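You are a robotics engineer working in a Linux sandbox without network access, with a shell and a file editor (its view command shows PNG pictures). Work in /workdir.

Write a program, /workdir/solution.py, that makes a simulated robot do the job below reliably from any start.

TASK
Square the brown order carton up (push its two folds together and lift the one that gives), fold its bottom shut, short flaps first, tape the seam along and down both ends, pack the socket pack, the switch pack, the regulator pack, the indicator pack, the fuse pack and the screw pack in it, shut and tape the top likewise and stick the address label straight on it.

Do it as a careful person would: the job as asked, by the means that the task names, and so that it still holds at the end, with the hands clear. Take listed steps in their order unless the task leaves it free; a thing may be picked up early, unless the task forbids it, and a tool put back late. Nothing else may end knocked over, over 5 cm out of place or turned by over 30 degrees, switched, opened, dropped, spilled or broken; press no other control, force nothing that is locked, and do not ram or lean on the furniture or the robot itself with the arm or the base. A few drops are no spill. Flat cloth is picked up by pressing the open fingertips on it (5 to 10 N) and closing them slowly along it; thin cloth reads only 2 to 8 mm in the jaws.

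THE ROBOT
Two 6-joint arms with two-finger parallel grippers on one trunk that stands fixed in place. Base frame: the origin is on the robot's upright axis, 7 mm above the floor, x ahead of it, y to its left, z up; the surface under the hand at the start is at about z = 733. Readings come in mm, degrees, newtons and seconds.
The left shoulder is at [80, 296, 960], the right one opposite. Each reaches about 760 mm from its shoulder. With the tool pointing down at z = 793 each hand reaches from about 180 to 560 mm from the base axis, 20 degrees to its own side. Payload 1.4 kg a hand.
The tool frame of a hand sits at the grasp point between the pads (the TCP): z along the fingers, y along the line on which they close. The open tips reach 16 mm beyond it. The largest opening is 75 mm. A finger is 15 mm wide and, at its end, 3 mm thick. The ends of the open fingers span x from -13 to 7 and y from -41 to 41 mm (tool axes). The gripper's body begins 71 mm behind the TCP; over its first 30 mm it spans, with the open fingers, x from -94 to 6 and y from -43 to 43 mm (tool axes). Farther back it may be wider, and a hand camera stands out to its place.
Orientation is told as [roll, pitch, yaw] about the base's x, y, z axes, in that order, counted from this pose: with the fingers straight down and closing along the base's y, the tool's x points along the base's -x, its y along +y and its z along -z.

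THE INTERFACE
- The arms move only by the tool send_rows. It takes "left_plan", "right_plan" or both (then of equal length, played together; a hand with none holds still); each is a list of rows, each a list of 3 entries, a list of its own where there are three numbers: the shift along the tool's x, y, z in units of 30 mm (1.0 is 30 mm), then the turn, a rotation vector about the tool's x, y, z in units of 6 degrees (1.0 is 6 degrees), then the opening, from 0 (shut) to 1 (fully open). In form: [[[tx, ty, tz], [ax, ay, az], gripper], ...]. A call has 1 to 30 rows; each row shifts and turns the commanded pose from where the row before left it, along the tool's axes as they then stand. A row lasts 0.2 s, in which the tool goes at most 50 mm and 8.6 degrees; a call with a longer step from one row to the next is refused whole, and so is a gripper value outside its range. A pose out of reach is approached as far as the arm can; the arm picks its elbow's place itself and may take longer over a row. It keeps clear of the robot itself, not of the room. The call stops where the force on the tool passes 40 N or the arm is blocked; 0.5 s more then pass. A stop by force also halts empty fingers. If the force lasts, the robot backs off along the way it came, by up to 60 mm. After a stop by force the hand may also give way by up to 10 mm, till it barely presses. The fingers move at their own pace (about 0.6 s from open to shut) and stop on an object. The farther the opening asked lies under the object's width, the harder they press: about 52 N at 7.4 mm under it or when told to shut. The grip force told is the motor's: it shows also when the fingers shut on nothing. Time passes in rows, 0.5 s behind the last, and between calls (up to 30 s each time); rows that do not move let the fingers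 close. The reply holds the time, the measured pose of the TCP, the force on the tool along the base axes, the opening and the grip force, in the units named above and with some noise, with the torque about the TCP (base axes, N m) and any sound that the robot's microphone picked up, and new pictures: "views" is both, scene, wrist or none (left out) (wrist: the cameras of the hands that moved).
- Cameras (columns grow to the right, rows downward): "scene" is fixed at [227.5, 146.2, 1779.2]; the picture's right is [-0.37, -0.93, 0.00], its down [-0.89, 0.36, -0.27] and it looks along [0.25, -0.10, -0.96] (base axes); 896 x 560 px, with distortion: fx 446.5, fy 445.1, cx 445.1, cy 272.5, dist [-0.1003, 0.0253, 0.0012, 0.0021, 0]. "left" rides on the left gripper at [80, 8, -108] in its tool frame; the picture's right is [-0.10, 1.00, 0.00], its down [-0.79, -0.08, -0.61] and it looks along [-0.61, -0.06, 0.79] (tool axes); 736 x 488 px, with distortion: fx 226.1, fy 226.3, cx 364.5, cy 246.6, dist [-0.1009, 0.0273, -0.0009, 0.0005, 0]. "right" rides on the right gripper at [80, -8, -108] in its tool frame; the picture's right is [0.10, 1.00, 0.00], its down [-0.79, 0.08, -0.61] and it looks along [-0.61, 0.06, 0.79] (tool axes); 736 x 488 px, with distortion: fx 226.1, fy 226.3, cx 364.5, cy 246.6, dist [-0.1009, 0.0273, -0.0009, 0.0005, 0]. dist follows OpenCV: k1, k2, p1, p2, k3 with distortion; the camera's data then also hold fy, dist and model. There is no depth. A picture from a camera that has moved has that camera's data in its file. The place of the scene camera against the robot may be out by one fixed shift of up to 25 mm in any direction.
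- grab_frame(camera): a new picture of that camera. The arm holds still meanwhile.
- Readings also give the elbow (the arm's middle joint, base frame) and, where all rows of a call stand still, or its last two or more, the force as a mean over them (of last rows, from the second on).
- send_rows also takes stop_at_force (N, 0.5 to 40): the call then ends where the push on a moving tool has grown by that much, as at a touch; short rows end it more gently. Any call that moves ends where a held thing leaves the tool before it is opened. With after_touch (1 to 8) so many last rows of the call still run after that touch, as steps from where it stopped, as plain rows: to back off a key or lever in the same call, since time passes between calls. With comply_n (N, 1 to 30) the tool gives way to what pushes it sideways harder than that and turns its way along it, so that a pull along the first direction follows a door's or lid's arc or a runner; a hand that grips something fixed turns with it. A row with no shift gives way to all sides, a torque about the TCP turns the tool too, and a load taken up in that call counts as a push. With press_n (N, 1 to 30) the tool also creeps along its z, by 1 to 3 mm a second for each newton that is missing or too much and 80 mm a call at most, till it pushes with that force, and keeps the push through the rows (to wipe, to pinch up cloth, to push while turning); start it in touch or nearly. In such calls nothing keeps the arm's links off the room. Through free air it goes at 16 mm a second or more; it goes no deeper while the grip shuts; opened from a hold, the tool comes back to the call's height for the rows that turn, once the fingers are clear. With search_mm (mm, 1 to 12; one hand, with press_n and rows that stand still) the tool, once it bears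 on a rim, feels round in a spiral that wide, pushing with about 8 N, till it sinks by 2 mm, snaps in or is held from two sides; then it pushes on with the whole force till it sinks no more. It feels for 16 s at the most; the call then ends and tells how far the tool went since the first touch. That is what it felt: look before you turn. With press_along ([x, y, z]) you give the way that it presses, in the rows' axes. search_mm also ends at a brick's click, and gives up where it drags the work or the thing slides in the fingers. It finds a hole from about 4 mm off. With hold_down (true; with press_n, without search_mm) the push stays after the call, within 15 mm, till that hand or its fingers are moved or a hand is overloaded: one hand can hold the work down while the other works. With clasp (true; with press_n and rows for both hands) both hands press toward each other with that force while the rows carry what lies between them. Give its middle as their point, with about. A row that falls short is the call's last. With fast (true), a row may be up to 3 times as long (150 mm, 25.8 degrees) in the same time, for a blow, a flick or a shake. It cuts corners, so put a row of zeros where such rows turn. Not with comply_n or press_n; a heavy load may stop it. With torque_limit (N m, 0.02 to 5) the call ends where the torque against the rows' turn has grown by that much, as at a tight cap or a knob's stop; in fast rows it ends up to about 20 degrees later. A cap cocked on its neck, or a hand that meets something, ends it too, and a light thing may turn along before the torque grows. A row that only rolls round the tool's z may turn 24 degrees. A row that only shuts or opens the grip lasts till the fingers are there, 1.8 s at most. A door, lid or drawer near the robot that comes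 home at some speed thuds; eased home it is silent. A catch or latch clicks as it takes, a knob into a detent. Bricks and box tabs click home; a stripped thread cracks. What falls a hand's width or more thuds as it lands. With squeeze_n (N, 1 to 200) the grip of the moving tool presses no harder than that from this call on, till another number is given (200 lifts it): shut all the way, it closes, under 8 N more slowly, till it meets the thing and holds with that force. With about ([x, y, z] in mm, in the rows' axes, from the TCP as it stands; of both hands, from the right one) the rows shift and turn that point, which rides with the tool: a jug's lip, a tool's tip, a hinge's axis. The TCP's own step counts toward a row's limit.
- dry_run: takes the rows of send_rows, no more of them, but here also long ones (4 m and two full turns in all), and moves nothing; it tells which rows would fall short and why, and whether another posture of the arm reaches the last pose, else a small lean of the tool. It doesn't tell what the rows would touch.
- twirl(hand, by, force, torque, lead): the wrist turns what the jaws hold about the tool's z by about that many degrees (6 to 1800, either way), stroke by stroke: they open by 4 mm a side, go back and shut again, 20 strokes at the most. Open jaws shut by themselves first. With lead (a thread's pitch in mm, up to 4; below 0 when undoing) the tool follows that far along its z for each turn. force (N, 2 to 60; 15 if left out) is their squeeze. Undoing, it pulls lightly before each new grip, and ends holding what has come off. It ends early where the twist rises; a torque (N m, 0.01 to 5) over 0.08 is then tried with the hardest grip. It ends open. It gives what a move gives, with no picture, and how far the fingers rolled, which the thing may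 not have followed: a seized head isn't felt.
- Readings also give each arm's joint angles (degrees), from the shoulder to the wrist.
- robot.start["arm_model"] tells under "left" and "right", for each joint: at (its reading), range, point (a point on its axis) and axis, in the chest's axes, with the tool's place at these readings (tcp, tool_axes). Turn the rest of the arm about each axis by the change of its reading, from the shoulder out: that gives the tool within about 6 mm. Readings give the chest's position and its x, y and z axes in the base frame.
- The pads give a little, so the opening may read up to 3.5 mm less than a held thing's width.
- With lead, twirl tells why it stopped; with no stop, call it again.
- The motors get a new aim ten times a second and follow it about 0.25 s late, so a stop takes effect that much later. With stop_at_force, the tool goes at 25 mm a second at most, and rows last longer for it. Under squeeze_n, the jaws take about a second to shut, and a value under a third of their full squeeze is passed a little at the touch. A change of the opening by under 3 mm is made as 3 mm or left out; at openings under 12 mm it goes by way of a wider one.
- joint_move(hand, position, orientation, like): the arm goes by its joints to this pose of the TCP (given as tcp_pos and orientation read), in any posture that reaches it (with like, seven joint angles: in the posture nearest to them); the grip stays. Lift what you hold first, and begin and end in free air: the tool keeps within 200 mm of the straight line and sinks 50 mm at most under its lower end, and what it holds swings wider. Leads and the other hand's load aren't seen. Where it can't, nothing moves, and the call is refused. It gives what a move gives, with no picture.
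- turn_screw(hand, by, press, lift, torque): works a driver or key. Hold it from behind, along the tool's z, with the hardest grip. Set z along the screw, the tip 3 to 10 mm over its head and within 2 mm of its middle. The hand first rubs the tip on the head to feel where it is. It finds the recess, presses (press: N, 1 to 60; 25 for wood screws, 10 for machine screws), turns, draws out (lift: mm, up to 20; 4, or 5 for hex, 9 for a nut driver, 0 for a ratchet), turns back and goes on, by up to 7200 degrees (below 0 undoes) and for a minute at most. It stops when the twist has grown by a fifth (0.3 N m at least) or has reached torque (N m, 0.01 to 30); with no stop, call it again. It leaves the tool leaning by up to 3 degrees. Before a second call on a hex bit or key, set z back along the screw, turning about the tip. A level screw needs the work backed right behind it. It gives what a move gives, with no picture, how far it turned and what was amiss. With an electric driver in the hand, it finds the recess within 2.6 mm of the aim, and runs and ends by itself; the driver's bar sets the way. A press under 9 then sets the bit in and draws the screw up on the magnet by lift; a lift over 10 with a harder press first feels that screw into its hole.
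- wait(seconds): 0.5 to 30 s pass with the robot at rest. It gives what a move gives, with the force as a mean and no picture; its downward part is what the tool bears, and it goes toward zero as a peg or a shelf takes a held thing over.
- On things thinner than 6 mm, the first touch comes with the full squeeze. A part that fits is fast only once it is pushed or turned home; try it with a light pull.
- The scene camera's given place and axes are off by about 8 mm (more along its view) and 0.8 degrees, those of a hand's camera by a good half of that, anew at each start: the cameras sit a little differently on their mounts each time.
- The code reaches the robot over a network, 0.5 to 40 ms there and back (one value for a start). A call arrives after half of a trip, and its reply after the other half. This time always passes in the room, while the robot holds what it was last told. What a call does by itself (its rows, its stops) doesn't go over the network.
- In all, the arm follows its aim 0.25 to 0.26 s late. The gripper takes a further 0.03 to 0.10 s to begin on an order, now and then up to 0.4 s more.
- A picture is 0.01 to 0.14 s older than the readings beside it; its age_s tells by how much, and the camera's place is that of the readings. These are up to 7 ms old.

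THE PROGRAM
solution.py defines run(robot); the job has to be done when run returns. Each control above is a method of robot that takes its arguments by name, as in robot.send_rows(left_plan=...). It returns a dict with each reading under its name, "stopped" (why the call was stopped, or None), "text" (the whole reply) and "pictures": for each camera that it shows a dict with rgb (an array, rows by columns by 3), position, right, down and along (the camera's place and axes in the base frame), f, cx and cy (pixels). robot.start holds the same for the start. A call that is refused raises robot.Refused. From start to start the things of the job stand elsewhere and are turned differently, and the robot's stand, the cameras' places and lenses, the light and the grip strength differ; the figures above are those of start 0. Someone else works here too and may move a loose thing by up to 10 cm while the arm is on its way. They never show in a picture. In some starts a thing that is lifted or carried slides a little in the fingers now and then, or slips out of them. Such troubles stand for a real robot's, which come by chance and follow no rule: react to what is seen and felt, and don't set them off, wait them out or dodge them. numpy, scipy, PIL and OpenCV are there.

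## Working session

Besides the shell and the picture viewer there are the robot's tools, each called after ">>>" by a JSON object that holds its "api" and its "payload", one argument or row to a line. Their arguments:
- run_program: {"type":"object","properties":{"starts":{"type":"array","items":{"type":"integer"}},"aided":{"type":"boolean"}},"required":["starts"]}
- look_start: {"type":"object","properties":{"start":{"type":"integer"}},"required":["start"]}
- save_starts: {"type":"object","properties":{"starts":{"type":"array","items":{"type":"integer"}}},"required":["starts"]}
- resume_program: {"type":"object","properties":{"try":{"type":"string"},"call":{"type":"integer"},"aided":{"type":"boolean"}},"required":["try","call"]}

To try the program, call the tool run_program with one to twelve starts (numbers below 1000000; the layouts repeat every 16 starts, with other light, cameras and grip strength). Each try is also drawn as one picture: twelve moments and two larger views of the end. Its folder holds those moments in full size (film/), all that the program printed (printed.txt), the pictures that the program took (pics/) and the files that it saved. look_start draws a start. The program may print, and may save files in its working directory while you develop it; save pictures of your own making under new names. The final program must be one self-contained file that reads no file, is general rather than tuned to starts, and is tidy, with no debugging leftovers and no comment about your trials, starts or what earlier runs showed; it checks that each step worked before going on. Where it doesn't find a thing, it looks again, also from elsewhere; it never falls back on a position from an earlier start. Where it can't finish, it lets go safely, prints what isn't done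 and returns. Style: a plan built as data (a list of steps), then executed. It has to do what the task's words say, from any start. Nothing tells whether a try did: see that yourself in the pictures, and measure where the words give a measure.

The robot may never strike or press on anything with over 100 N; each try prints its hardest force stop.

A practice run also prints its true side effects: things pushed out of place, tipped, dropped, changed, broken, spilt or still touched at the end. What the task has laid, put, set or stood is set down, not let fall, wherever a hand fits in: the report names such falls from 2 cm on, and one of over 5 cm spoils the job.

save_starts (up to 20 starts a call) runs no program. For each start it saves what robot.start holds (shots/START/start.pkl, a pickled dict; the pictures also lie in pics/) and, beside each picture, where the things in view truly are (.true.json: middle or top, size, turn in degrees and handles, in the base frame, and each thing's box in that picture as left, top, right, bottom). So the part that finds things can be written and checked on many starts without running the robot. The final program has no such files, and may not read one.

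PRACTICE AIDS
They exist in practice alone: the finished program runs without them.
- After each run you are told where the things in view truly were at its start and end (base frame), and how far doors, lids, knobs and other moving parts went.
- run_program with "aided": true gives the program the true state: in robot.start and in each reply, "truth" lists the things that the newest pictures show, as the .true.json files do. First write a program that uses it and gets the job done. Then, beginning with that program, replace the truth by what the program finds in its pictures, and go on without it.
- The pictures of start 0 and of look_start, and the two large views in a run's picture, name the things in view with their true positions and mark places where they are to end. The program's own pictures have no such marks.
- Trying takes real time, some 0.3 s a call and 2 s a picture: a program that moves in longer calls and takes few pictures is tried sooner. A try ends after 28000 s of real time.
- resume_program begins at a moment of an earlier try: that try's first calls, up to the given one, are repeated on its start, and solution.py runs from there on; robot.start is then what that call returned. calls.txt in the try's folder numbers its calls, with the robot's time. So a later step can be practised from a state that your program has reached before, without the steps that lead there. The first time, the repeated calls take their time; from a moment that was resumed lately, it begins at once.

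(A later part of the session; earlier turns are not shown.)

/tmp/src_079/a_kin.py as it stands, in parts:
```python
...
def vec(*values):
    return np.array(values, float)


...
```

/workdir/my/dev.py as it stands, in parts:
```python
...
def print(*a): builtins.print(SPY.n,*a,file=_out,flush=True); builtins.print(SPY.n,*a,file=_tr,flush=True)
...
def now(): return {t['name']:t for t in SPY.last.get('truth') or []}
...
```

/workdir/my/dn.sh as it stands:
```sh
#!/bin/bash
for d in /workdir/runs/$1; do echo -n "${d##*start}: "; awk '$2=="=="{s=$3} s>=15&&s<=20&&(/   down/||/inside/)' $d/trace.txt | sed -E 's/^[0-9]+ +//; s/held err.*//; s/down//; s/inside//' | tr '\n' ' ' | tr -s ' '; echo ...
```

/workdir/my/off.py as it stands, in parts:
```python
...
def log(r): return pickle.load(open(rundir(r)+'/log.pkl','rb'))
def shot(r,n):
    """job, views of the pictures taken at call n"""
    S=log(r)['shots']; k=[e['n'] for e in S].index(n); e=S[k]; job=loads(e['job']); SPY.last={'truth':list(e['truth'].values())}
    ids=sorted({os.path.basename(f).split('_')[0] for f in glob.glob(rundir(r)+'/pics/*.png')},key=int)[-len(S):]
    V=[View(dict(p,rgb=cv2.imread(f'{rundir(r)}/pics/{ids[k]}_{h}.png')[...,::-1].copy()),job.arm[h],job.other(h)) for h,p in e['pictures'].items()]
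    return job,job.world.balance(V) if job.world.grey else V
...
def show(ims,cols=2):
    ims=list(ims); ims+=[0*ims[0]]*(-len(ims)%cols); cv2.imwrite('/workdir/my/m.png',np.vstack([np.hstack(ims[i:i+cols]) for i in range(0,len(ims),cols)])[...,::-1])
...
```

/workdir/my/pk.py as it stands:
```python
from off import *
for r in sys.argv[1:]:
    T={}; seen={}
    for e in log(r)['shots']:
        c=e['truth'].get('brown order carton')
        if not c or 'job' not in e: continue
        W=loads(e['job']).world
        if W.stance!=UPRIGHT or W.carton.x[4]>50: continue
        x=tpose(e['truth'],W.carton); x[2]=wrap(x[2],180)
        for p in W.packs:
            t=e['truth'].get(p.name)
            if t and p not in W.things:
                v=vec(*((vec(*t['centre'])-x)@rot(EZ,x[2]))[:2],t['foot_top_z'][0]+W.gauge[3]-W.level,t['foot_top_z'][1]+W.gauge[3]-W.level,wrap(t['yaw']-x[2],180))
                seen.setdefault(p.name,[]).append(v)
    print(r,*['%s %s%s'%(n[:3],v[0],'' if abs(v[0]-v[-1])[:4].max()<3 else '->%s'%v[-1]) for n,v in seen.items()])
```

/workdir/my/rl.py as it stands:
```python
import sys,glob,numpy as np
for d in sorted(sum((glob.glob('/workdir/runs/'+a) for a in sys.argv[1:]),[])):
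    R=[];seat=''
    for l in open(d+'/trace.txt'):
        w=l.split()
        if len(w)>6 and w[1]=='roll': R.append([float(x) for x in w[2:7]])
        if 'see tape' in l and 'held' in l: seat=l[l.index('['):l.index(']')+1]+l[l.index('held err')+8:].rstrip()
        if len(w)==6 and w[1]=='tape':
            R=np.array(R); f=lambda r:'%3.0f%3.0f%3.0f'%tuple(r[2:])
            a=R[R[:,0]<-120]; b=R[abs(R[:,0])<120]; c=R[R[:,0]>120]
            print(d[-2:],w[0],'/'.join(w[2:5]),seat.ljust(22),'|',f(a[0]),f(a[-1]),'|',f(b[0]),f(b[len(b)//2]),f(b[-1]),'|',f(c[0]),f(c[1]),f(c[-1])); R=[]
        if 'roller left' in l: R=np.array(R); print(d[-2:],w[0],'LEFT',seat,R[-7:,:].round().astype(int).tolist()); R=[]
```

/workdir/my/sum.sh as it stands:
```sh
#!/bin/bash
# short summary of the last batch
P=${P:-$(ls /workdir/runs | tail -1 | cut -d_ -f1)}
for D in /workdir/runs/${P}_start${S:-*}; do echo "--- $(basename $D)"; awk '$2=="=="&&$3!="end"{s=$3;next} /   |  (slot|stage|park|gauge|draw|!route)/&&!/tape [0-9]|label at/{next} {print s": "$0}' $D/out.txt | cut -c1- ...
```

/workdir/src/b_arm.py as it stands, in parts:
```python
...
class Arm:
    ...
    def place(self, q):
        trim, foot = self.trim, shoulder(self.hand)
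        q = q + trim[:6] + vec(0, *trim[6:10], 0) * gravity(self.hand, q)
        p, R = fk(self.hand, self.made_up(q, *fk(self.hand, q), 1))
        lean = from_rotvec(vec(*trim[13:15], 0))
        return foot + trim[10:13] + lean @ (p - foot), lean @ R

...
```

>>> {"api": "run_program", "payload": {
  "starts": [34,35,36,37,40,41,42,43,45,46,47,48],
  "aided": true
}}

```text
start 34: the simulator could not run this start; take another

start 35: the simulator could not run this start; take another

start 36: the program ran to its end; ended at 905 s after 393 calls; force stops 0; side effects: do switches broken; do regulator was dropped, not set down; do switches was dropped, not set down; switch pack was let fall 25 cm into its place; regulator pack was let fall 24 cm into its place; picture: runs/082_start36/film.png
truly, at the start (base frame, mm): socket pack middle [414.0, 599.0, 770.0], turned -114.0 degrees; brown order carton inside top [517.0, 253.0, 827.0], turned -163.0 degrees; switch pack middle [410.0, 461.0, 770.0], turned -144.0 degrees; regulator pack middle [407.0, 361.0, 769.0], turned -30.0 degrees; indicator pack middle [584.0, 443.0, 762.0], turned -123.0 degrees; fuse pack middle [288.0, 394.0, 764.0], turned 74.0 degrees; screw pack middle [615.0, 565.0, 763.0], turned 155.0 degrees; address label middle [543.0, -354.0, 823.0], turned -100.0 degrees; brown order carton right top flap middle [378.0, 71.0, 753.0], turned to -0.0 degrees (shut 90.0, open 0.0); brown order carton back top flap middle [413.0, 77.0, 759.0], turned to 0.0 degrees (shut 90.0, open 0.0); brown order carton right wall middle [353.0, 155.0, 753.0], turned to 2.0 degrees (shut 90.0, open 0.0); brown order carton back wall middle [386.0, 165.0, 759.0], turned to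 178.0 degrees (shut 90.0, open 0.0); brown order carton back bottom flap middle [360.0, 253.0, 759.0], turned to 0.0 degrees (shut 90.0, open 0.0); brown order carton right bottom flap middle [328.0, 239.0, 753.0], turned to -0.0 degrees (shut 90.0, open 0.0); brown order carton front bottom flap middle [504.0, 295.0, 750.0], turned to 0.0 degrees (shut 90.0, open 0.0); brown order carton left bottom flap middle [539.0, 302.0, 756.0], turned to 0.0 degrees (shut 90.0, open 0.0)
truly, at the end (base frame, mm): brown order carton middle [527.0, 304.0, 803.0], turned -130.0 degrees; socket pack middle [506.0, 352.0, 776.0], turned 110.0 degrees; fuse pack middle [288.0, 394.0, 764.0], turned 74.0 degrees; screw pack middle [569.0, 303.0, 763.0], turned 169.0 degrees; address label middle [543.0, -354.0, 823.0], turned -100.0 degrees; brown order carton right top flap middle [395.0, 268.0, 891.0], turned to 0.0 degrees (shut 90.0, open 0.0); brown order carton right wall middle [395.0, 268.0, 803.0], turned to 88.9 degrees (shut 90.0, open 0.0); brown order carton front top flap middle [528.0, 304.0, 895.0], turned to -0.6 degrees (shut 90.0, open 0.0); brown order carton back top flap middle [408.0, 402.0, 894.0], turned to -0.4 degrees (shut 90.0, open 0.0); brown order carton back wall middle [409.0, 402.0, 803.0], turned to 91.1 degrees (shut 90.0, open 0.0); carton leaflet middle [802.0, 168.0, 881.0], turned -79.0 degrees; brown order carton left top flap middle [541.0, 439.0, 891.0], turned to -0.8 degrees (shut 90.0, open 0.0); label feeder middle [568.0, -358.0, 786.0], turned -100.0 degrees; red tape gun middle [360.0, -400.0, 777.0], turned -96.0 degrees
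truly, parts that move: brown order carton right top flap turns from 90 (shut) to 0 (open) degrees: -0 at the start, -1.2 to -0 on the way, 0 at the end; brown order carton back top flap turns from 90 (shut) to 0 (open) degrees: 0 at the start, -0.8 to 1 on the way, -0.4 at the end; brown order carton right wall turns from 90 (shut) to 0 (open) degrees: 2 at the start, 2 to 91 on the way, 88.9 at the end; brown order carton back wall turns from 90 (shut) to 0 (open) degrees: 178 at the start, 45 to 178 on the way, 91.1 at the end; brown order carton back bottom flap turns from 90 (shut) to 0 (open) degrees: 0 at the start, 0 to 90.4 on the way, 90 at the end; brown order carton right bottom flap turns from 90 (shut) to 0 (open) degrees: -0 at the start, -0 to 151.2 on the way, 89.7 at the end; brown order carton front bottom flap turns from 90 (shut) to 0 (open) degrees: 0 at the start, 0 to 90.4 on the way, 89.9 at the end; brown order carton left bottom flap turns from 90 (shut) to 0 (open) degrees: 0 at the start, 0 to 150.6 on the way, 89.7 at the end

start 37: the program ran to its end; ended at 913 s after 402 calls; force stops 0; side effects: do switches broken; do carton back is still touched; do carton right top is still touched; do switches is still touched; picture: runs/082_start37/film.png
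truly, at the start (base frame, mm): brown order carton middle [426.0, 162.0, 750.0], turned -88.0 degrees; socket pack middle [473.0, 557.0, 770.0], turned 34.0 degrees; brown order carton inside top [379.0, 161.0, 826.0], turned -88.0 degrees; switch pack middle [337.0, 404.0, 770.0], turned -160.0 degrees; regulator pack middle [625.0, 460.0, 769.0], turned 81.0 degrees; indicator pack middle [448.0, 366.0, 762.0], turned -151.0 degrees; fuse pack middle [607.0, 355.0, 764.0], turned 84.0 degrees; screw pack middle [641.0, 280.0, 763.0], turned 57.0 degrees; address label middle [515.0, -336.0, 823.0], turned -105.0 degrees; brown order carton back bottom flap middle [339.0, 10.0, 759.0], turned to 0.0 degrees (shut 90.0, open 0.0); brown order carton front bottom flap middle [335.0, 160.0, 750.0], turned to 0.0 degrees (shut 90.0, open 0.0); brown order carton left bottom flap middle [338.0, 195.0, 756.0], turned to 0.0 degrees (shut 90.0, open 0.0); brown order carton back wall middle [430.0, 13.0, 759.0], turned to 178.0 degrees (shut 90.0, open 0.0); brown order carton left wall middle [425.0, 198.0, 756.0], turned to 2.0 degrees (shut 90.0, open 0.0); brown order carton back top flap middle [522.0, 15.0, 759.0], turned to 0.0 degrees (shut 90.0, open 0.0); brown order carton front top flap middle [518.0, 165.0, 750.0], turned to 0.0 degrees (shut 90.0, open 0.0)
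truly, at the end (base frame, mm): brown order carton middle [510.0, 81.0, 1011.0], turned -91.0 degrees; socket pack middle [452.0, 100.0, 962.0], turned -84.0 degrees; brown order carton inside top [452.0, 75.0, 942.0], turned -91.0 degrees; switch pack middle [491.0, 50.0, 979.0], turned 88.0 degrees; regulator pack middle [399.0, 75.0, 943.0], turned -179.0 degrees; indicator pack middle [408.0, -2.0, 950.0], turned -14.0 degrees; fuse pack middle [470.0, 578.0, 764.0], turned 123.0 degrees; screw pack middle [572.0, 303.0, 763.0], turned 169.0 degrees; address label middle [515.0, -336.0, 823.0], turned -105.0 degrees; brown order carton right bottom flap middle [451.0, -1.0, 947.0], turned to 89.6 degrees (shut 90.0, open 0.0); brown order carton back bottom flap middle [417.0, 69.0, 925.0], turned to 89.7 degrees (shut 90.0, open 0.0); brown order carton back wall middle [364.0, 74.0, 963.0], turned to 91.9 degrees (shut 90.0, open 0.0); brown order carton right wall middle [435.0, -34.0, 998.0], turned to 88.1 degrees (shut 90.0, open 0.0); brown order carton front bottom flap middle [491.0, 75.0, 949.0], turned to 89.8 degrees (shut 90.0, open 0.0); brown order carton left bottom flap middle [455.0, 146.0, 933.0], turned to 89.7 degrees (shut 90.0, open 0.0); brown order carton back top flap middle [335.0, 83.0, 1049.0], turned to -1.4 degrees (shut 90.0, open 0.0)
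truly, parts that move: brown order carton back bottom flap turns from 90 (shut) to 0 (open) degrees: 0 at the start, 0 to 90.4 on the way, 89.7 at the end; brown order carton front bottom flap turns from 90 (shut) to 0 (open) degrees: 0 at the start, 0 to 90.4 on the way, 89.8 at the end; brown order carton left bottom flap turns from 90 (shut) to 0 (open) degrees: 0 at the start, 0 to 151.2 on the way, 89.7 at the end; brown order carton back wall turns from 90 (shut) to 0 (open) degrees: 178 at the start, 45 to 178 on the way, 91.9 at the end; brown order carton left wall turns from 90 (shut) to 0 (open) degrees: 2 at the start, 2 to 135 on the way, 87.4 at the end; brown order carton back top flap turns from 90 (shut) to 0 (open) degrees: 0 at the start, -2.6 to 0.7 on the way, -1.4 at the end; brown order carton front top flap turns from 90 (shut) to 0 (open) degrees: 0 at the start, 0 to 0.6 on the way, 0.3 at the end; brown order carton left top flap turns from 90 (shut) to 0 (open) degrees: 0 at the start, -1.5 to 0 on the way, -1.5 at the end

start 40: the simulator could not run this start; take another

start 41: the simulator could not run this start; take another

start 42: the simulator could not run this start; take another

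start 43: the simulator could not run this start; take another

start 45: the simulator could not run this start; take another

start 46: the program ran to its end; ended at 1087 s after 509 calls; force stops 0; side effects: do switches broken; do switches was dropped, not set down; switch pack was let fall 19 cm into its place; picture: runs/082_start46/film.png
truly, at the start (base frame, mm): brown order carton middle [449.0, 106.0, 746.0], turned -86.0 degrees; socket pack middle [414.0, 280.0, 766.0], turned -98.0 degrees; brown order carton inside top [402.0, 102.0, 822.0], turned -86.0 degrees; switch pack middle [490.0, 369.0, 766.0], turned -117.0 degrees; regulator pack middle [628.0, 290.0, 765.0], turned -155.0 degrees; indicator pack middle [432.0, 571.0, 758.0], turned -173.0 degrees; fuse pack middle [601.0, 383.0, 760.0], turned -119.0 degrees; screw pack middle [749.0, 438.0, 759.0], turned 49.0 degrees; address label middle [509.0, -388.0, 819.0], turned -107.0 degrees; brown order carton back bottom flap middle [369.0, -50.0, 755.0], turned to 0.0 degrees (shut 90.0, open 0.0); brown order carton right bottom flap middle [376.0, -85.0, 748.0], turned to -0.0 degrees (shut 90.0, open 0.0); brown order carton front bottom flap middle [358.0, 99.0, 746.0], turned to 0.0 degrees (shut 90.0, open 0.0); brown order carton left bottom flap middle [359.0, 134.0, 752.0], turned to 0.0 degrees (shut 90.0, open 0.0); brown order carton back wall middle [460.0, -44.0, 755.0], turned to 178.0 degrees (shut 90.0, open 0.0); brown order carton right wall middle [463.0, -79.0, 748.0], turned to 2.0 degrees (shut 90.0, open 0.0); brown order carton left wall middle [447.0, 141.0, 752.0], turned to 2.0 degrees (shut 90.0, open 0.0)
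truly, at the end (base frame, mm): brown order carton middle [584.0, 69.0, 799.0], turned -76.0 degrees; socket pack middle [518.0, 96.0, 773.0], turned 116.0 degrees; brown order carton inside top [510.0, 51.0, 752.0], turned -76.0 degrees; switch pack middle [563.0, 18.0, 779.0], turned 105.0 degrees; regulator pack middle [462.0, 40.0, 770.0], turned 15.0 degrees; indicator pack middle [481.0, -37.0, 765.0], turned 14.0 degrees; address label middle [509.0, -388.0, 819.0], turned -107.0 degrees; brown order carton back top flap middle [436.0, 27.0, 890.0], turned to -0.2 degrees (shut 90.0, open 0.0); brown order carton right top flap middle [538.0, -61.0, 886.0], turned to -0.9 degrees (shut 90.0, open 0.0); brown order carton left top flap middle [483.0, 157.0, 886.0], turned to -0.7 degrees (shut 90.0, open 0.0); brown order carton back wall middle [436.0, 27.0, 799.0], turned to 92.2 degrees (shut 90.0, open 0.0); brown order carton front top flap middle [585.0, 69.0, 890.0], turned to -0.9 degrees (shut 90.0, open 0.0); brown order carton right wall middle [537.0, -61.0, 799.0], turned to 87.8 degrees (shut 90.0, open 0.0); brown order carton left wall middle [483.0, 156.0, 799.0], turned to 87.8 degrees (shut 90.0, open 0.0); brown order carton back bottom flap middle [473.0, 36.0, 746.0], turned to 89.9 degrees (shut 90.0, open 0.0); brown order carton right bottom flap middle [527.0, -24.0, 749.0], turned to 89.7 degrees (shut 90.0, open 0.0)
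truly, parts that move: brown order carton back bottom flap turns from 90 (shut) to 0 (open) degrees: 0 at the start, 0 to 90.4 on the way, 89.9 at the end; brown order carton right bottom flap turns from 90 (shut) to 0 (open) degrees: -0 at the start, -0 to 152 on the way, 89.7 at the end; brown order carton front bottom flap turns from 90 (shut) to 0 (open) degrees: 0 at the start, 0 to 90.4 on the way, 89.9 at the end; brown order carton left bottom flap turns from 90 (shut) to 0 (open) degrees: 0 at the start, 0 to 150.3 on the way, 89.7 at the end; brown order carton back wall turns from 90 (shut) to 0 (open) degrees: 178 at the start, 45 to 178 on the way, 92.2 at the end; brown order carton right wall turns from 90 (shut) to 0 (open) degrees: 2 at the start, 2 to 135 on the way, 87.8 at the end; brown order carton left wall turns from 90 (shut) to 0 (open) degrees: 2 at the start, 2 to 135 on the way, 87.8 at the end; brown order carton left top flap turns from 90 (shut) to 0 (open) degrees: 0 at the start, -1.2 to 0 on the way, -0.7 at the end

start 47: the program ran to its end; ended at 867 s after 389 calls; force stops 0; side effects: do switches broken; do sockets was dropped, not set down; do regulator was dropped, not set down; do switches was dropped, not set down; socket pack was let fall 26 cm into its place; switch pack was let fall 24 cm into its place; picture: runs/082_start47/film.png
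truly, at the start (base frame, mm): brown order carton middle [382.0, 189.0, 744.0], turned -46.0 degrees; socket pack middle [372.0, 440.0, 764.0], turned -16.0 degrees; brown order carton inside top [348.0, 156.0, 821.0], turned -46.0 degrees; switch pack middle [262.0, 466.0, 764.0], turned 74.0 degrees; regulator pack middle [414.0, 578.0, 763.0], turned -13.0 degrees; indicator pack middle [479.0, 477.0, 756.0], turned 143.0 degrees; fuse pack middle [529.0, 336.0, 758.0], turned 17.0 degrees; screw pack middle [584.0, 464.0, 757.0], turned 50.0 degrees; address label middle [469.0, -323.0, 817.0], turned -95.0 degrees; brown order carton front bottom flap middle [317.0, 125.0, 744.0], turned to 0.0 degrees (shut 90.0, open 0.0); brown order carton left bottom flap middle [295.0, 153.0, 750.0], turned to 0.0 degrees (shut 90.0, open 0.0); brown order carton back bottom flap middle [421.0, 18.0, 753.0], turned to 0.0 degrees (shut 90.0, open 0.0); brown order carton left top flap middle [420.0, 275.0, 750.0], turned to 0.0 degrees (shut 90.0, open 0.0); brown order carton left wall middle [357.0, 214.0, 750.0], turned to 2.0 degrees (shut 90.0, open 0.0); brown order carton back wall middle [487.0, 82.0, 753.0], turned to 178.0 degrees (shut 90.0, open 0.0); brown order carton front top flap middle [447.0, 253.0, 744.0], turned to 0.0 degrees (shut 90.0, open 0.0)
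truly, at the end (base frame, mm): brown order carton middle [560.0, 324.0, 797.0], turned -115.0 degrees; socket pack middle [537.0, 380.0, 774.0], turned -113.0 degrees; brown order carton inside top [491.0, 357.0, 750.0], turned -115.0 degrees; switch pack middle [474.0, 274.0, 773.0], turned 161.0 degrees; regulator pack middle [451.0, 376.0, 767.0], turned 163.0 degrees; indicator pack middle [427.0, 308.0, 763.0], turned -19.0 degrees; fuse pack middle [332.0, 732.0, 758.0], turned -33.0 degrees; screw pack middle [395.0, 681.0, 757.0], turned 48.0 degrees; address label middle [469.0, -323.0, 817.0], turned -95.0 degrees; brown order carton right top flap middle [443.0, 254.0, 885.0], turned to -0.3 degrees (shut 90.0, open 0.0); brown order carton right wall middle [443.0, 254.0, 797.0], turned to 88.6 degrees (shut 90.0, open 0.0); brown order carton front top flap middle [561.0, 324.0, 888.0], turned to -0.8 degrees (shut 90.0, open 0.0); brown order carton right bottom flap middle [458.0, 289.0, 748.0], turned to 89.7 degrees (shut 90.0, open 0.0); brown order carton back top flap middle [420.0, 386.0, 888.0], turned to 0.3 degrees (shut 90.0, open 0.0); brown order carton back wall middle [420.0, 386.0, 797.0], turned to 91.4 degrees (shut 90.0, open 0.0); brown order carton front bottom flap middle [526.0, 340.0, 744.0], turned to 90.0 degrees (shut 90.0, open 0.0)
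truly, parts that move: brown order carton front bottom flap turns from 90 (shut) to 0 (open) degrees: 0 at the start, 0 to 90.4 on the way, 90 at the end; brown order carton left bottom flap turns from 90 (shut) to 0 (open) degrees: 0 at the start, 0 to 151.8 on the way, 89.7 at the end; brown order carton back bottom flap turns from 90 (shut) to 0 (open) degrees: 0 at the start, 0 to 90.4 on the way, 90.1 at the end; brown order carton left top flap turns from 90 (shut) to 0 (open) degrees: 0 at the start, -1.5 to 0 on the way, -1 at the end; brown order carton left wall turns from 90 (shut) to 0 (open) degrees: 2 at the start, 2 to 135 on the way, 88.6 at the end; brown order carton back wall turns from 90 (shut) to 0 (open) degrees: 178 at the start, 45 to 178 on the way, 91.4 at the end; brown order carton front top flap turns from 90 (shut) to 0 (open) degrees: 0 at the start, -0.8 to 0.6 on the way, -0.8 at the end; brown order carton back top flap turns from 90 (shut) to 0 (open) degrees: 0 at the start, -3.8 to 1.1 on the way, 0.3 at the end

start 48: the simulator could not run this start; take another
```

```bash
cd /workdir/my; ls ../runs | grep 082; N=12 W=170 ./sum.sh; ./dn.sh '082*'; python3 pk.py 082_start{36,37,46,47}
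```

```text
082_start34
082_start35
082_start36
082_start37
082_start40
082_start41
082_start42
082_start43
082_start45
082_start46
082_start47
082_start48
--- 082_start34
11: 254    tape 3 12 3 True
24: 443 fold the long top flaps: a finger slid off its flap
25: 564    tape 3 12 3 True
--- 082_start35
2: 44 move the packs aside: the socket pack lies elsewhere now
11: 275    tape 3 12 3 True
18: 368 pack the indicator pack: stopped in row 1 (left hand): the force on the tool passed its limit at 49 N (the readings are from after the stop); the commanded pose i
24: 480 fold the long top flaps: a flap does not give
25: 605    tape 3 12 3 True
--- 082_start36
11: 255    tape 3 12 3 True
18: 351 pack the indicator pack: the indicator pack is not in the carton
18: 365 pack the indicator pack: the indicator pack is not in the carton
18: 379 pack the indicator pack: the indicator pack is not in the carton
18: 393 pack the indicator pack: the indicator pack is not in the carton
18: 393 FAILED
18: 393 == end t905 real 840
--- 082_start37
11: 268    tape 3 12 3 True
18: 362 pack the indicator pack: the indicator pack is not in the carton
18: 377 pack the indicator pack: the indicator pack is not in the carton
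18: 388 pack the indicator pack: the left hand is held up
18: 402 pack the indicator pack: the indicator pack is not in the carton
18: 402 FAILED
18: 402 == end t913 real 898
--- 082_start40
2: 44 move the packs aside: the screw pack lies elsewhere now
11: 261    tape 3 12 3 True
25: 532    tape 3 12 3 True
--- 082_start41
11: 222 tape the bottom seam: the roller left the seam
11: 310    tape 3 12 3 True
--- 082_start42
11: 281    tape 3 11 3 True
15: 323 pack the socket pack: stopped in row 1 (left hand): the held thing left the tool; the commanded pose is now the measured one
19: 400 pack the fuse pack: the carton lies elsewhere now
24: 503 fold the long top flaps: a finger slid off its flap
--- 082_start43
11: 261    tape 3 12 3 True
18: 350 pack the indicator pack: stopped in row 5 (left hand): the held thing left the tool; the commanded pose is now the measured one
19: 381 pack the fuse pack: stopped in row 5 (left hand): the held thing left the tool; the commanded pose is now the measured one
25: 567    tape 3 12 3 True
--- 082_start45
11: 248    tape 3 12 3 True
25: 514    tape 3 12 3 True
--- 082_start46
4: 127 bring the packs within reach: the screw pack is out of reach
10: 248 fold the long bottom flaps: a flap does not give
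11: 372    tape 3 12 3 True
18: 471 pack the indicator pack: the indicator pack is not in the carton
18: 482 pack the indicator pack: the left hand is held up
18: 494 pack the indicator pack: the left hand is held up
18: 509 pack the indicator pack: the indicator pack is not in the carton
18: 509 FAILED
18: 509 == end t1087 real 994
--- 082_start47
2: 44 move the packs aside: the fuse pack lies elsewhere now
11: 250    tape 3 12 3 True
18: 346 pack the indicator pack: the indicator pack is not in the carton
18: 361 pack the indicator pack: the indicator pack is not in the carton
18: 375 pack the indicator pack: the indicator pack is not in the carton
18: 389 pack the indicator pack: the indicator pack is not in the carton
18: 389 FAILED
18: 389 == end t866 real 820
--- 082_start48
11: 212 tape the bottom seam: stopped in row 7 (right hand): the held thing left the tool; the commanded pose is now the measured one
11: 291    tape 3 12 3 True
24: 477 fold the long top flaps: a finger slid off its flap
25: 597    tape 3 12 3 True
34:  [-3 0 5] 0.88 [-3 -1 2] 0.70 [-2 1 2] 0.99 [-3 -4 7] 0.95 [-2 2 3] 0.97 [-2 -2 3] 0.79 
35:  [-2 3 -1] 0.72 [8 -23 20] 0.73 [1 3 1] 0.99 [12 -20 43] 0.55 [-2 2 2] 0.97 [-2 1 -1] 0.77 
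36:  [0 1 1] 0.88 [-1 -0 1] 0.71 [-0 -0 0] 1.00 [-1 -2 1] 0.00 0.00 0.00 0.00 
37:  [-1 3 0] 0.83 [-3 2 1] 0.67 [1 2 1] 0.99 [-1 1 1] 0.00 0.00 0.00 
40:  [0 -4 4] 0.93 [-3 -4 1] 0.70 [-0 -5 2] 0.94 [-2 -4 2] 0.71 [-2 -1 2] 0.88 [-2 -4 0] 0.80 
41:  [-4 2 -2] 0.81 [-6 -0 -0] 0.70 [-4 0 -2] 0.99 [-4 -0 1] 0.92 [-4 2 -1] 0.86 [-4 -1 -1] 0.76 
42:  [-1 -1 5] 0.91 [-3 -2 2] 0.68 [-0 -2 3] 0.99 [18 -28 38] 0.46 [-0 1 1] [-1 -2 1] 0.95 [-1 -1 6] 0.80 
43:  [-4 3 4] 0.92 [-7 2 3] 0.74 [-4 0 1] 0.99 [16 -26 38] 0.49 [-1 -0 0] 0.96 [-1 -1 5] 0.78 
45:  [-0 1 4] 0.83 [-1 -3 1] 0.76 [1 -2 0] 0.99 [-0 2 3] 0.93 [-2 1 -1] 0.97 [-1 -1 2] 0.81 
46:  [-3 2 -2] 0.80 [-4 0 1] 0.69 [-4 1 -3] 0.99 [-5 1 1] 0.00 0.00 
47:  [0 -1 0] 0.91 [10 -22 20] 0.78 [0 1 3] 0.99 [-2 1 1] 0.00 0.00 0.00 0.00 
48:  [0 -1 5] 0.92 [-2 -2 1] 0.76 [0 0 1] 0.99 [17 -28 36] 0.62 [0 1 2] 0.94 [1 1 -1] 0.79 
082_start36 soc [44 23 4 53 -89]->[30 23 4 53 -30] swi [44 -29 4 53 -90]->[23 -66 5 53 73] reg [-23 11 4 50 -1]->[-40 -17 4 76 4]
082_start37 soc [44 21 3 53 -90]->[18 18 181 247 -83] swi [44 -30 4 53 89]->[58 -31 197 266 89] reg [-22 9 4 50 -1]->[-34 -8 164 225 2]
082_start46 soc [44 24 3 53 -90]->[19 42 7 51 -78] swi [43 -29 4 53 -90]->[44 -44 4 67 -89] reg [-27 12 4 50 1]->[-49 1 3 49 1]
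082_start47 soc [44 19 4 53 -90]->[32 41 7 57 -88] swi [41 -54 7 58 -87]->[20 -82 5 58 6] reg [-24 14 4 50 -1]->[-44 1 4 46 8]
```

```bash
cd /workdir/runs/082_start37/film; ls; cp $(ls | tail -1) /workdir/my/m2.png
```

```text
00_0s.png
01_27s.png
02_95s.png
03_121s.png
04_155s.png
05_199s.png
06_276s.png
07_368s.png
08_474s.png
09_587s.png
10_817s.png
11_913s.png
```

View /workdir/my/m2.png

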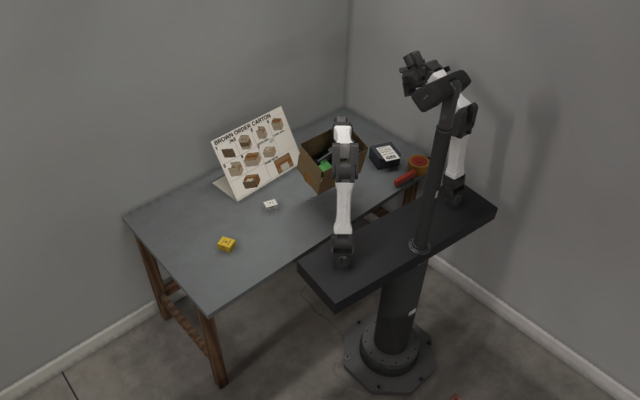

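```bash
cd /workdir/my; python3 - <<'E'
from off import *
ims=[]
for r,n in (('082_start37',362),('082_start36',351),('082_start47',346)):
    job,V=shot(r,n); ims.append(V[0].rgb); T=now(); a=job.left; p,R=a.place(a.q); g=job.world.gauge
    print(r,a.width,{k[19:] or k:(vec(*t['centre'])+(g[0],g[1],g[3])-p)@R for k,t in T.items()})
S=log('082_start37')['shots']; n=[e['n'] for e in S if e['n']>362][0]
job,V=shot('082_start37',n); ims.append([v for v in V if v.arm.hand=='right'][0].rgb)
show(ims)
E
```

```text
Traceback (most recent call last):
  File "<stdin>", line 5, in <module>
KeyError: 'centre'
```

View /workdir/my/m.png

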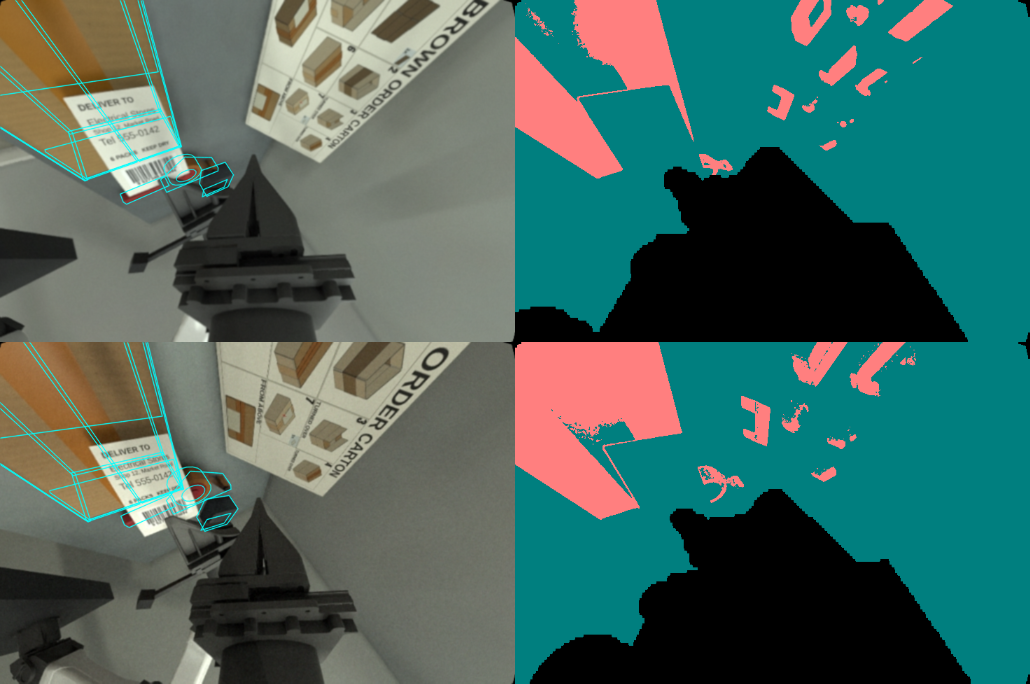

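```bash
cd /workdir/my; rm m.png; python3 - <<'E'
from off import *
ims=[]
for r,n in (('082_start37',362),('082_start36',351),('082_start47',346)):
    job,V=shot(r,n); ims.append(V[0].rgb); T=now(); a=job.left; p,R=a.place(a.q); g=job.world.gauge
    print(r,a.width,*['%s %s'%(k[19:] or k,(vec(*t['centre'])+(g[0],g[1],g[3])-p)@R) for k,t in T.items() if 'centre' in t])
S=log('082_start37')['shots']; n=[e['n'] for e in S if e['n']>362][1]
job,V=shot('082_start37',n); ims.append([v for v in V if v.arm.hand=='right'][0].rgb)
show(ims)
E
```

```text
082_start37 58.8 brown order carton [31 101 -39] socket pack [66 68 -20] switch pack [14 72 -2] regulator pack [53 6 -9] indicator pack [-4 1 18] fuse pack [576 4 -37] screw pack [336 109 96] address label [-274 75 301] right bottom flap [-22 27 39] back bottom flap [46 -11 22] back wall [29 -52 -26] right wall [-75 25 6] front bottom flap [50 66 14] left bottom flap [116 29 -12] back top flap [-2 -58 -112]
082_start36 61.9 brown order carton [24 98 -44] socket pack [58 67 -28] switch pack [8 71 -7] regulator pack [47 -0 -15] indicator pack [-12 -4 17] fuse pack [399 -178 10] screw pack [343 99 92] address label [-281 102 305] back bottom flap [41 -13 16] right bottom flap [-26 25 38] back wall [21 -56 -29] front bottom flap [46 64 7] right wall [-80 23 9] left bottom flap [110 26 -21] back top flap [-16 -62 -113]
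082_start47 63.8 brown order carton [31 98 -47] socket pack [62 66 -29] switch pack [-8 75 2] regulator pack [55 -1 -18] indicator pack [-5 -2 20] fuse pack [700 -153 -124] screw pack [662 -90 -92] address label [-265 32 287] right bottom flap [-16 29 40] back bottom flap [48 -12 15] back wall [23 -55 -28] right wall [-72 28 14] front bottom flap [55 64 4] left bottom flap [116 23 -28] back top flap [-19 -64 -108]
```

View /workdir/my/m.png

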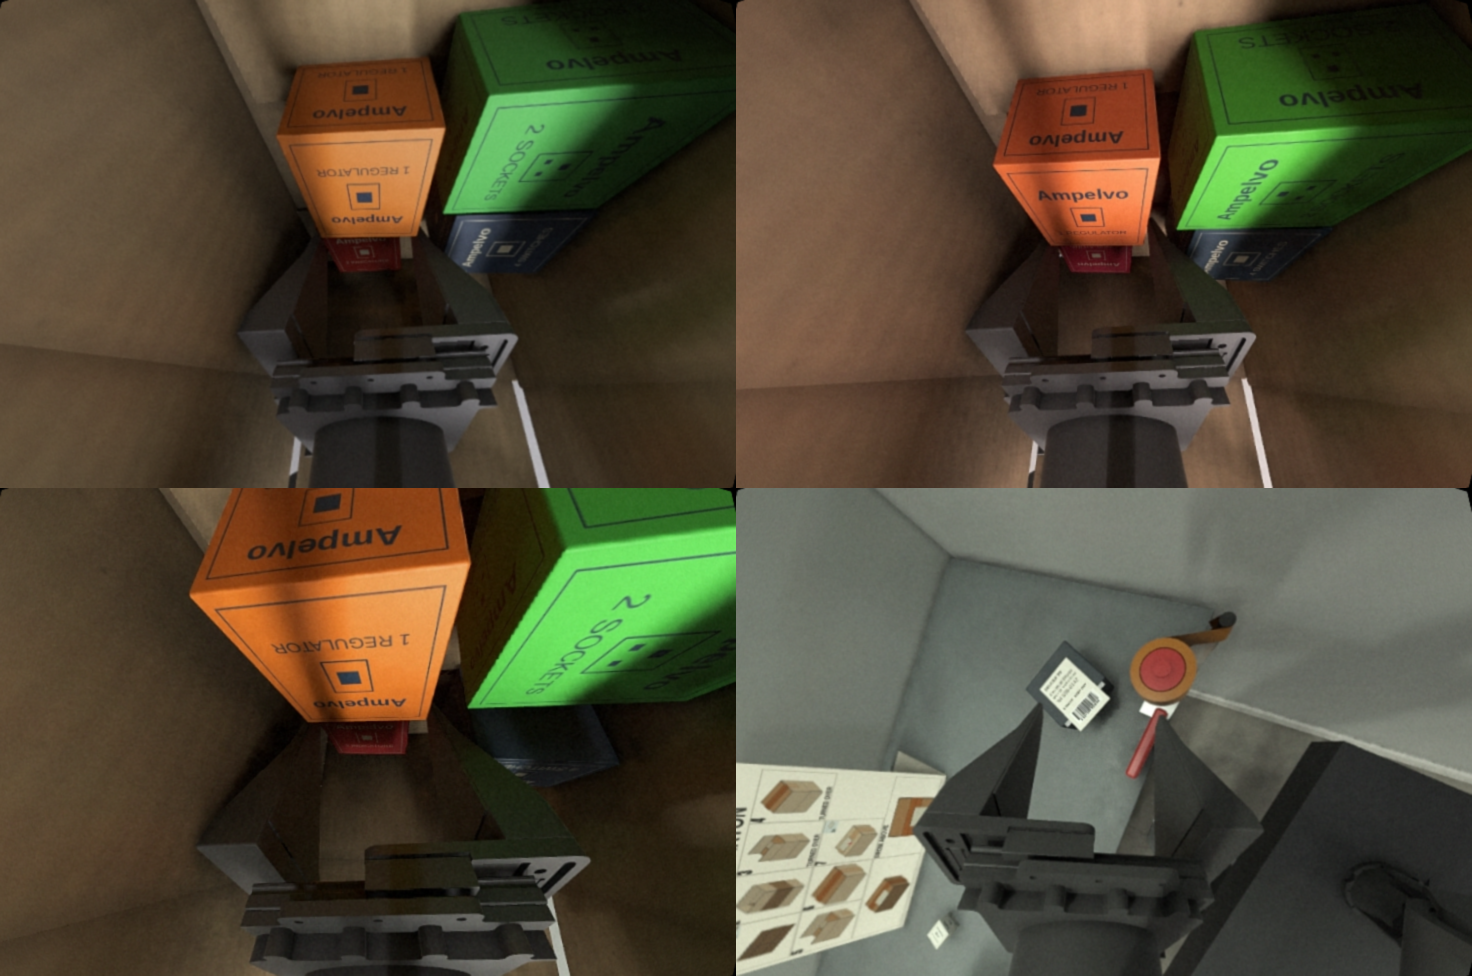

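```bash
cd /workdir/my; for s in 34 35 40 41 42 43 45 48; do echo -n "$s: "; awk '$2=="=="{s=$3} s==22&&/held/' ../runs/082_start$s/trace.txt | cut -c1-80; done; python3 rl.py '082_start41'; awk '$1>=205&&$1<=222' ../runs/082_start41/trace.txt | cut -c1-110 | tail -12; awk '$1>=212&&$1<=248' ../runs/082_start46/trace.txt | cut -c1-120 | awk 'NR<8||NR%4==0'; awk '$1>=420&&$1<=443' ../runs/082_start34/trace.txt | cut -c1-120 | awk 'NR%2==0'
```

```text
34: 410    held [7 3] [133 149] lw87 bb90 lb90 rb90 lt133 rt150
35: 432    held [3 7] [150 126] lw88 lb90 fb90 lt152 rt127
40: 406    held [3 3] [149 148] lw87 bb90 lb90 rb90 lt152 rt149
41: 453    held [3 3] [151 150] lw87 lb90 rb90 fb90 lt151 rt153
42: 469    held [7 3] [133 151] lw87 lb90 rb90 fb90 lt133 rt153
43: 444    held [7 3] [133 151] lw87 lb90 rb90 lt133 rt153
45: 387    held [3 3] [148 151] lw87 lb90 rb90 lt150 rt152
48: 444    held [7 7] [133 132] lw87 lb90 rb90 lt133 rt134
41 222 LEFT [1 -4 2] [3 2 -4] [[-126, -17, -1, 3, -11], [-126, -10, -1, 3, -12], [-102, 13, 5, -5, -4], [-96, 13, 2, -11, -4], [-90, 13, -1, -14, -5], [-84, 13, -1, -20, -4], [-78, 13, -1, -25, -4]]
41 310 3/12/3 [-2 2 -2] [3 2 2]      |  -4  4 -4   0  4-12 |   1 -1 -4   0 -5 -4  -0 -4 -3 |   2 -1  5   3 -0  8  -0 -0  9
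213      roll -126.5 -31.0 -3.3 3.5 -10.0 lw87 bb90 lb91 rb92 fb90
214      roll -126.5 -24.0 -1.2 3.0 -9.4 lw87 bb90 lb91 rb92 fb90
215      roll -126.5 -17.0 -0.7 2.9 -11.3 lw87 bb90 lb91 rb92 fb90
216      ['heard: rip'] lw87 bb90 lb91 rb92 fb90
216      roll -126.5 -10.0 -1.1 3.3 -11.6 lw87 bb90 lb91 rb92 fb90
218      ['heard: rip'] lw87 bb90 lb91 rb92 fb90
218      roll -102.0 13.0 4.9 -4.8 -4.1 lw87 bb90 lb91 rb92 fb90
219      roll -96.0 13.0 2.0 -11.2 -4.3 lw87 bb90 lb91 rb92 fb90
220      roll -90.0 13.0 -0.6 -13.5 -4.7 lw87 bb90 lb91 rb92 fb90
221      roll -84.0 13.0 -1.0 -19.6 -4.3 lw87 bb90 lb91 rb92 fb90
222      roll -78.0 13.0 -1.4 -25.3 -4.3 lw87 bb90 lb91 rb92 fb90
222 tape the bottom seam: the roller left the seam
212    see carton [403 -10 59 90 90 90 0 -0] d [-16 1 -1] 0.57 err [2 -1 0] lw87 lb91 rb92
216    see carton [436 -15 56 89 90 90 0 -0] d [1 -2 -1] 0.65 err [3 -3 0] lw87 lb91 rb92
216 == 10 fold the long bottom flaps t516 real 531
219      fold 10.0 5.0 5.0 -2.4 0.4 lw87 bb9 lb91 rb92 fb10
220      fold 22.0 4.8 4.9 9.3 2.3 lw87 bb12 lb91 rb92 fb17
221      fold 34.0 5.8 5.6 13.4 1.5 lw87 bb19 lb91 rb92 fb32
222      fold 34.0 7.2 6.5 8.0 1.0 lw87 bb25 lb91 rb92 fb33
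223      fold 46.0 8.0 7.0 6.0 0.0 lw87 bb41 lb91 rb92 fb48
227      fold 88.0 2.8 7.5 -1.3 12.6 lw87 bb90 lb91 rb92 fb74
231      fold 88.0 2.1 14.0 -1.3 12.4 lw87 bb90 lb91 rb92 fb74
235      fold 88.0 1.3 14.0 -1.3 12.1 lw87 bb90 lb91 rb92 fb74
239      fold 88.0 1.0 14.0 -1.3 12.1 lw87 bb90 lb91 rb92 fb74
243      fold 88.0 1.0 14.0 -1.3 12.1 lw87 bb90 lb91 rb92 fb74
247      fold 88.0 1.0 14.0 -1.3 12.1 lw87 bb90 lb91 rb92 fb74
423    see carton [416 -10 34 92 90 90 0 -0] d [-0 6 -1] 0.63 err [3 -5 0] lw88 lt81 rt92
427    see carton [415 -9 51 92 90 90 0 -0] d [-11 8 -7] 0.65 err [4 -3 1] lw88 lb90 lt81 rt92
431    see carton [424 -16 59 92 90 90 0 -0] d [-11 3 -5] 0.69 err [3 -2 2] lw88 lb90 lt81 rt92
434      fold 10.0 5.0 5.0 2.9 -2.5 bb90 fb90 bt11 lt81 rt92 ft2
436      fold 34.0 5.6 5.4 19.1 2.1 bb90 bt29 lt81 rt92 ft10
438      fold 34.0 9.5 7.6 17.0 0.8 bb90 bt31 lt82 rt92 ft11
440      fold 34.0 12.7 9.4 14.0 -1.3 bb90 bt33 lt83 rt92 ft14
442      fold 34.0 14.0 10.4 9.6 -2.9 bb90 bt35 lt84 rt92 ft19
443 fold the long top flaps: a finger slid off its flap
```

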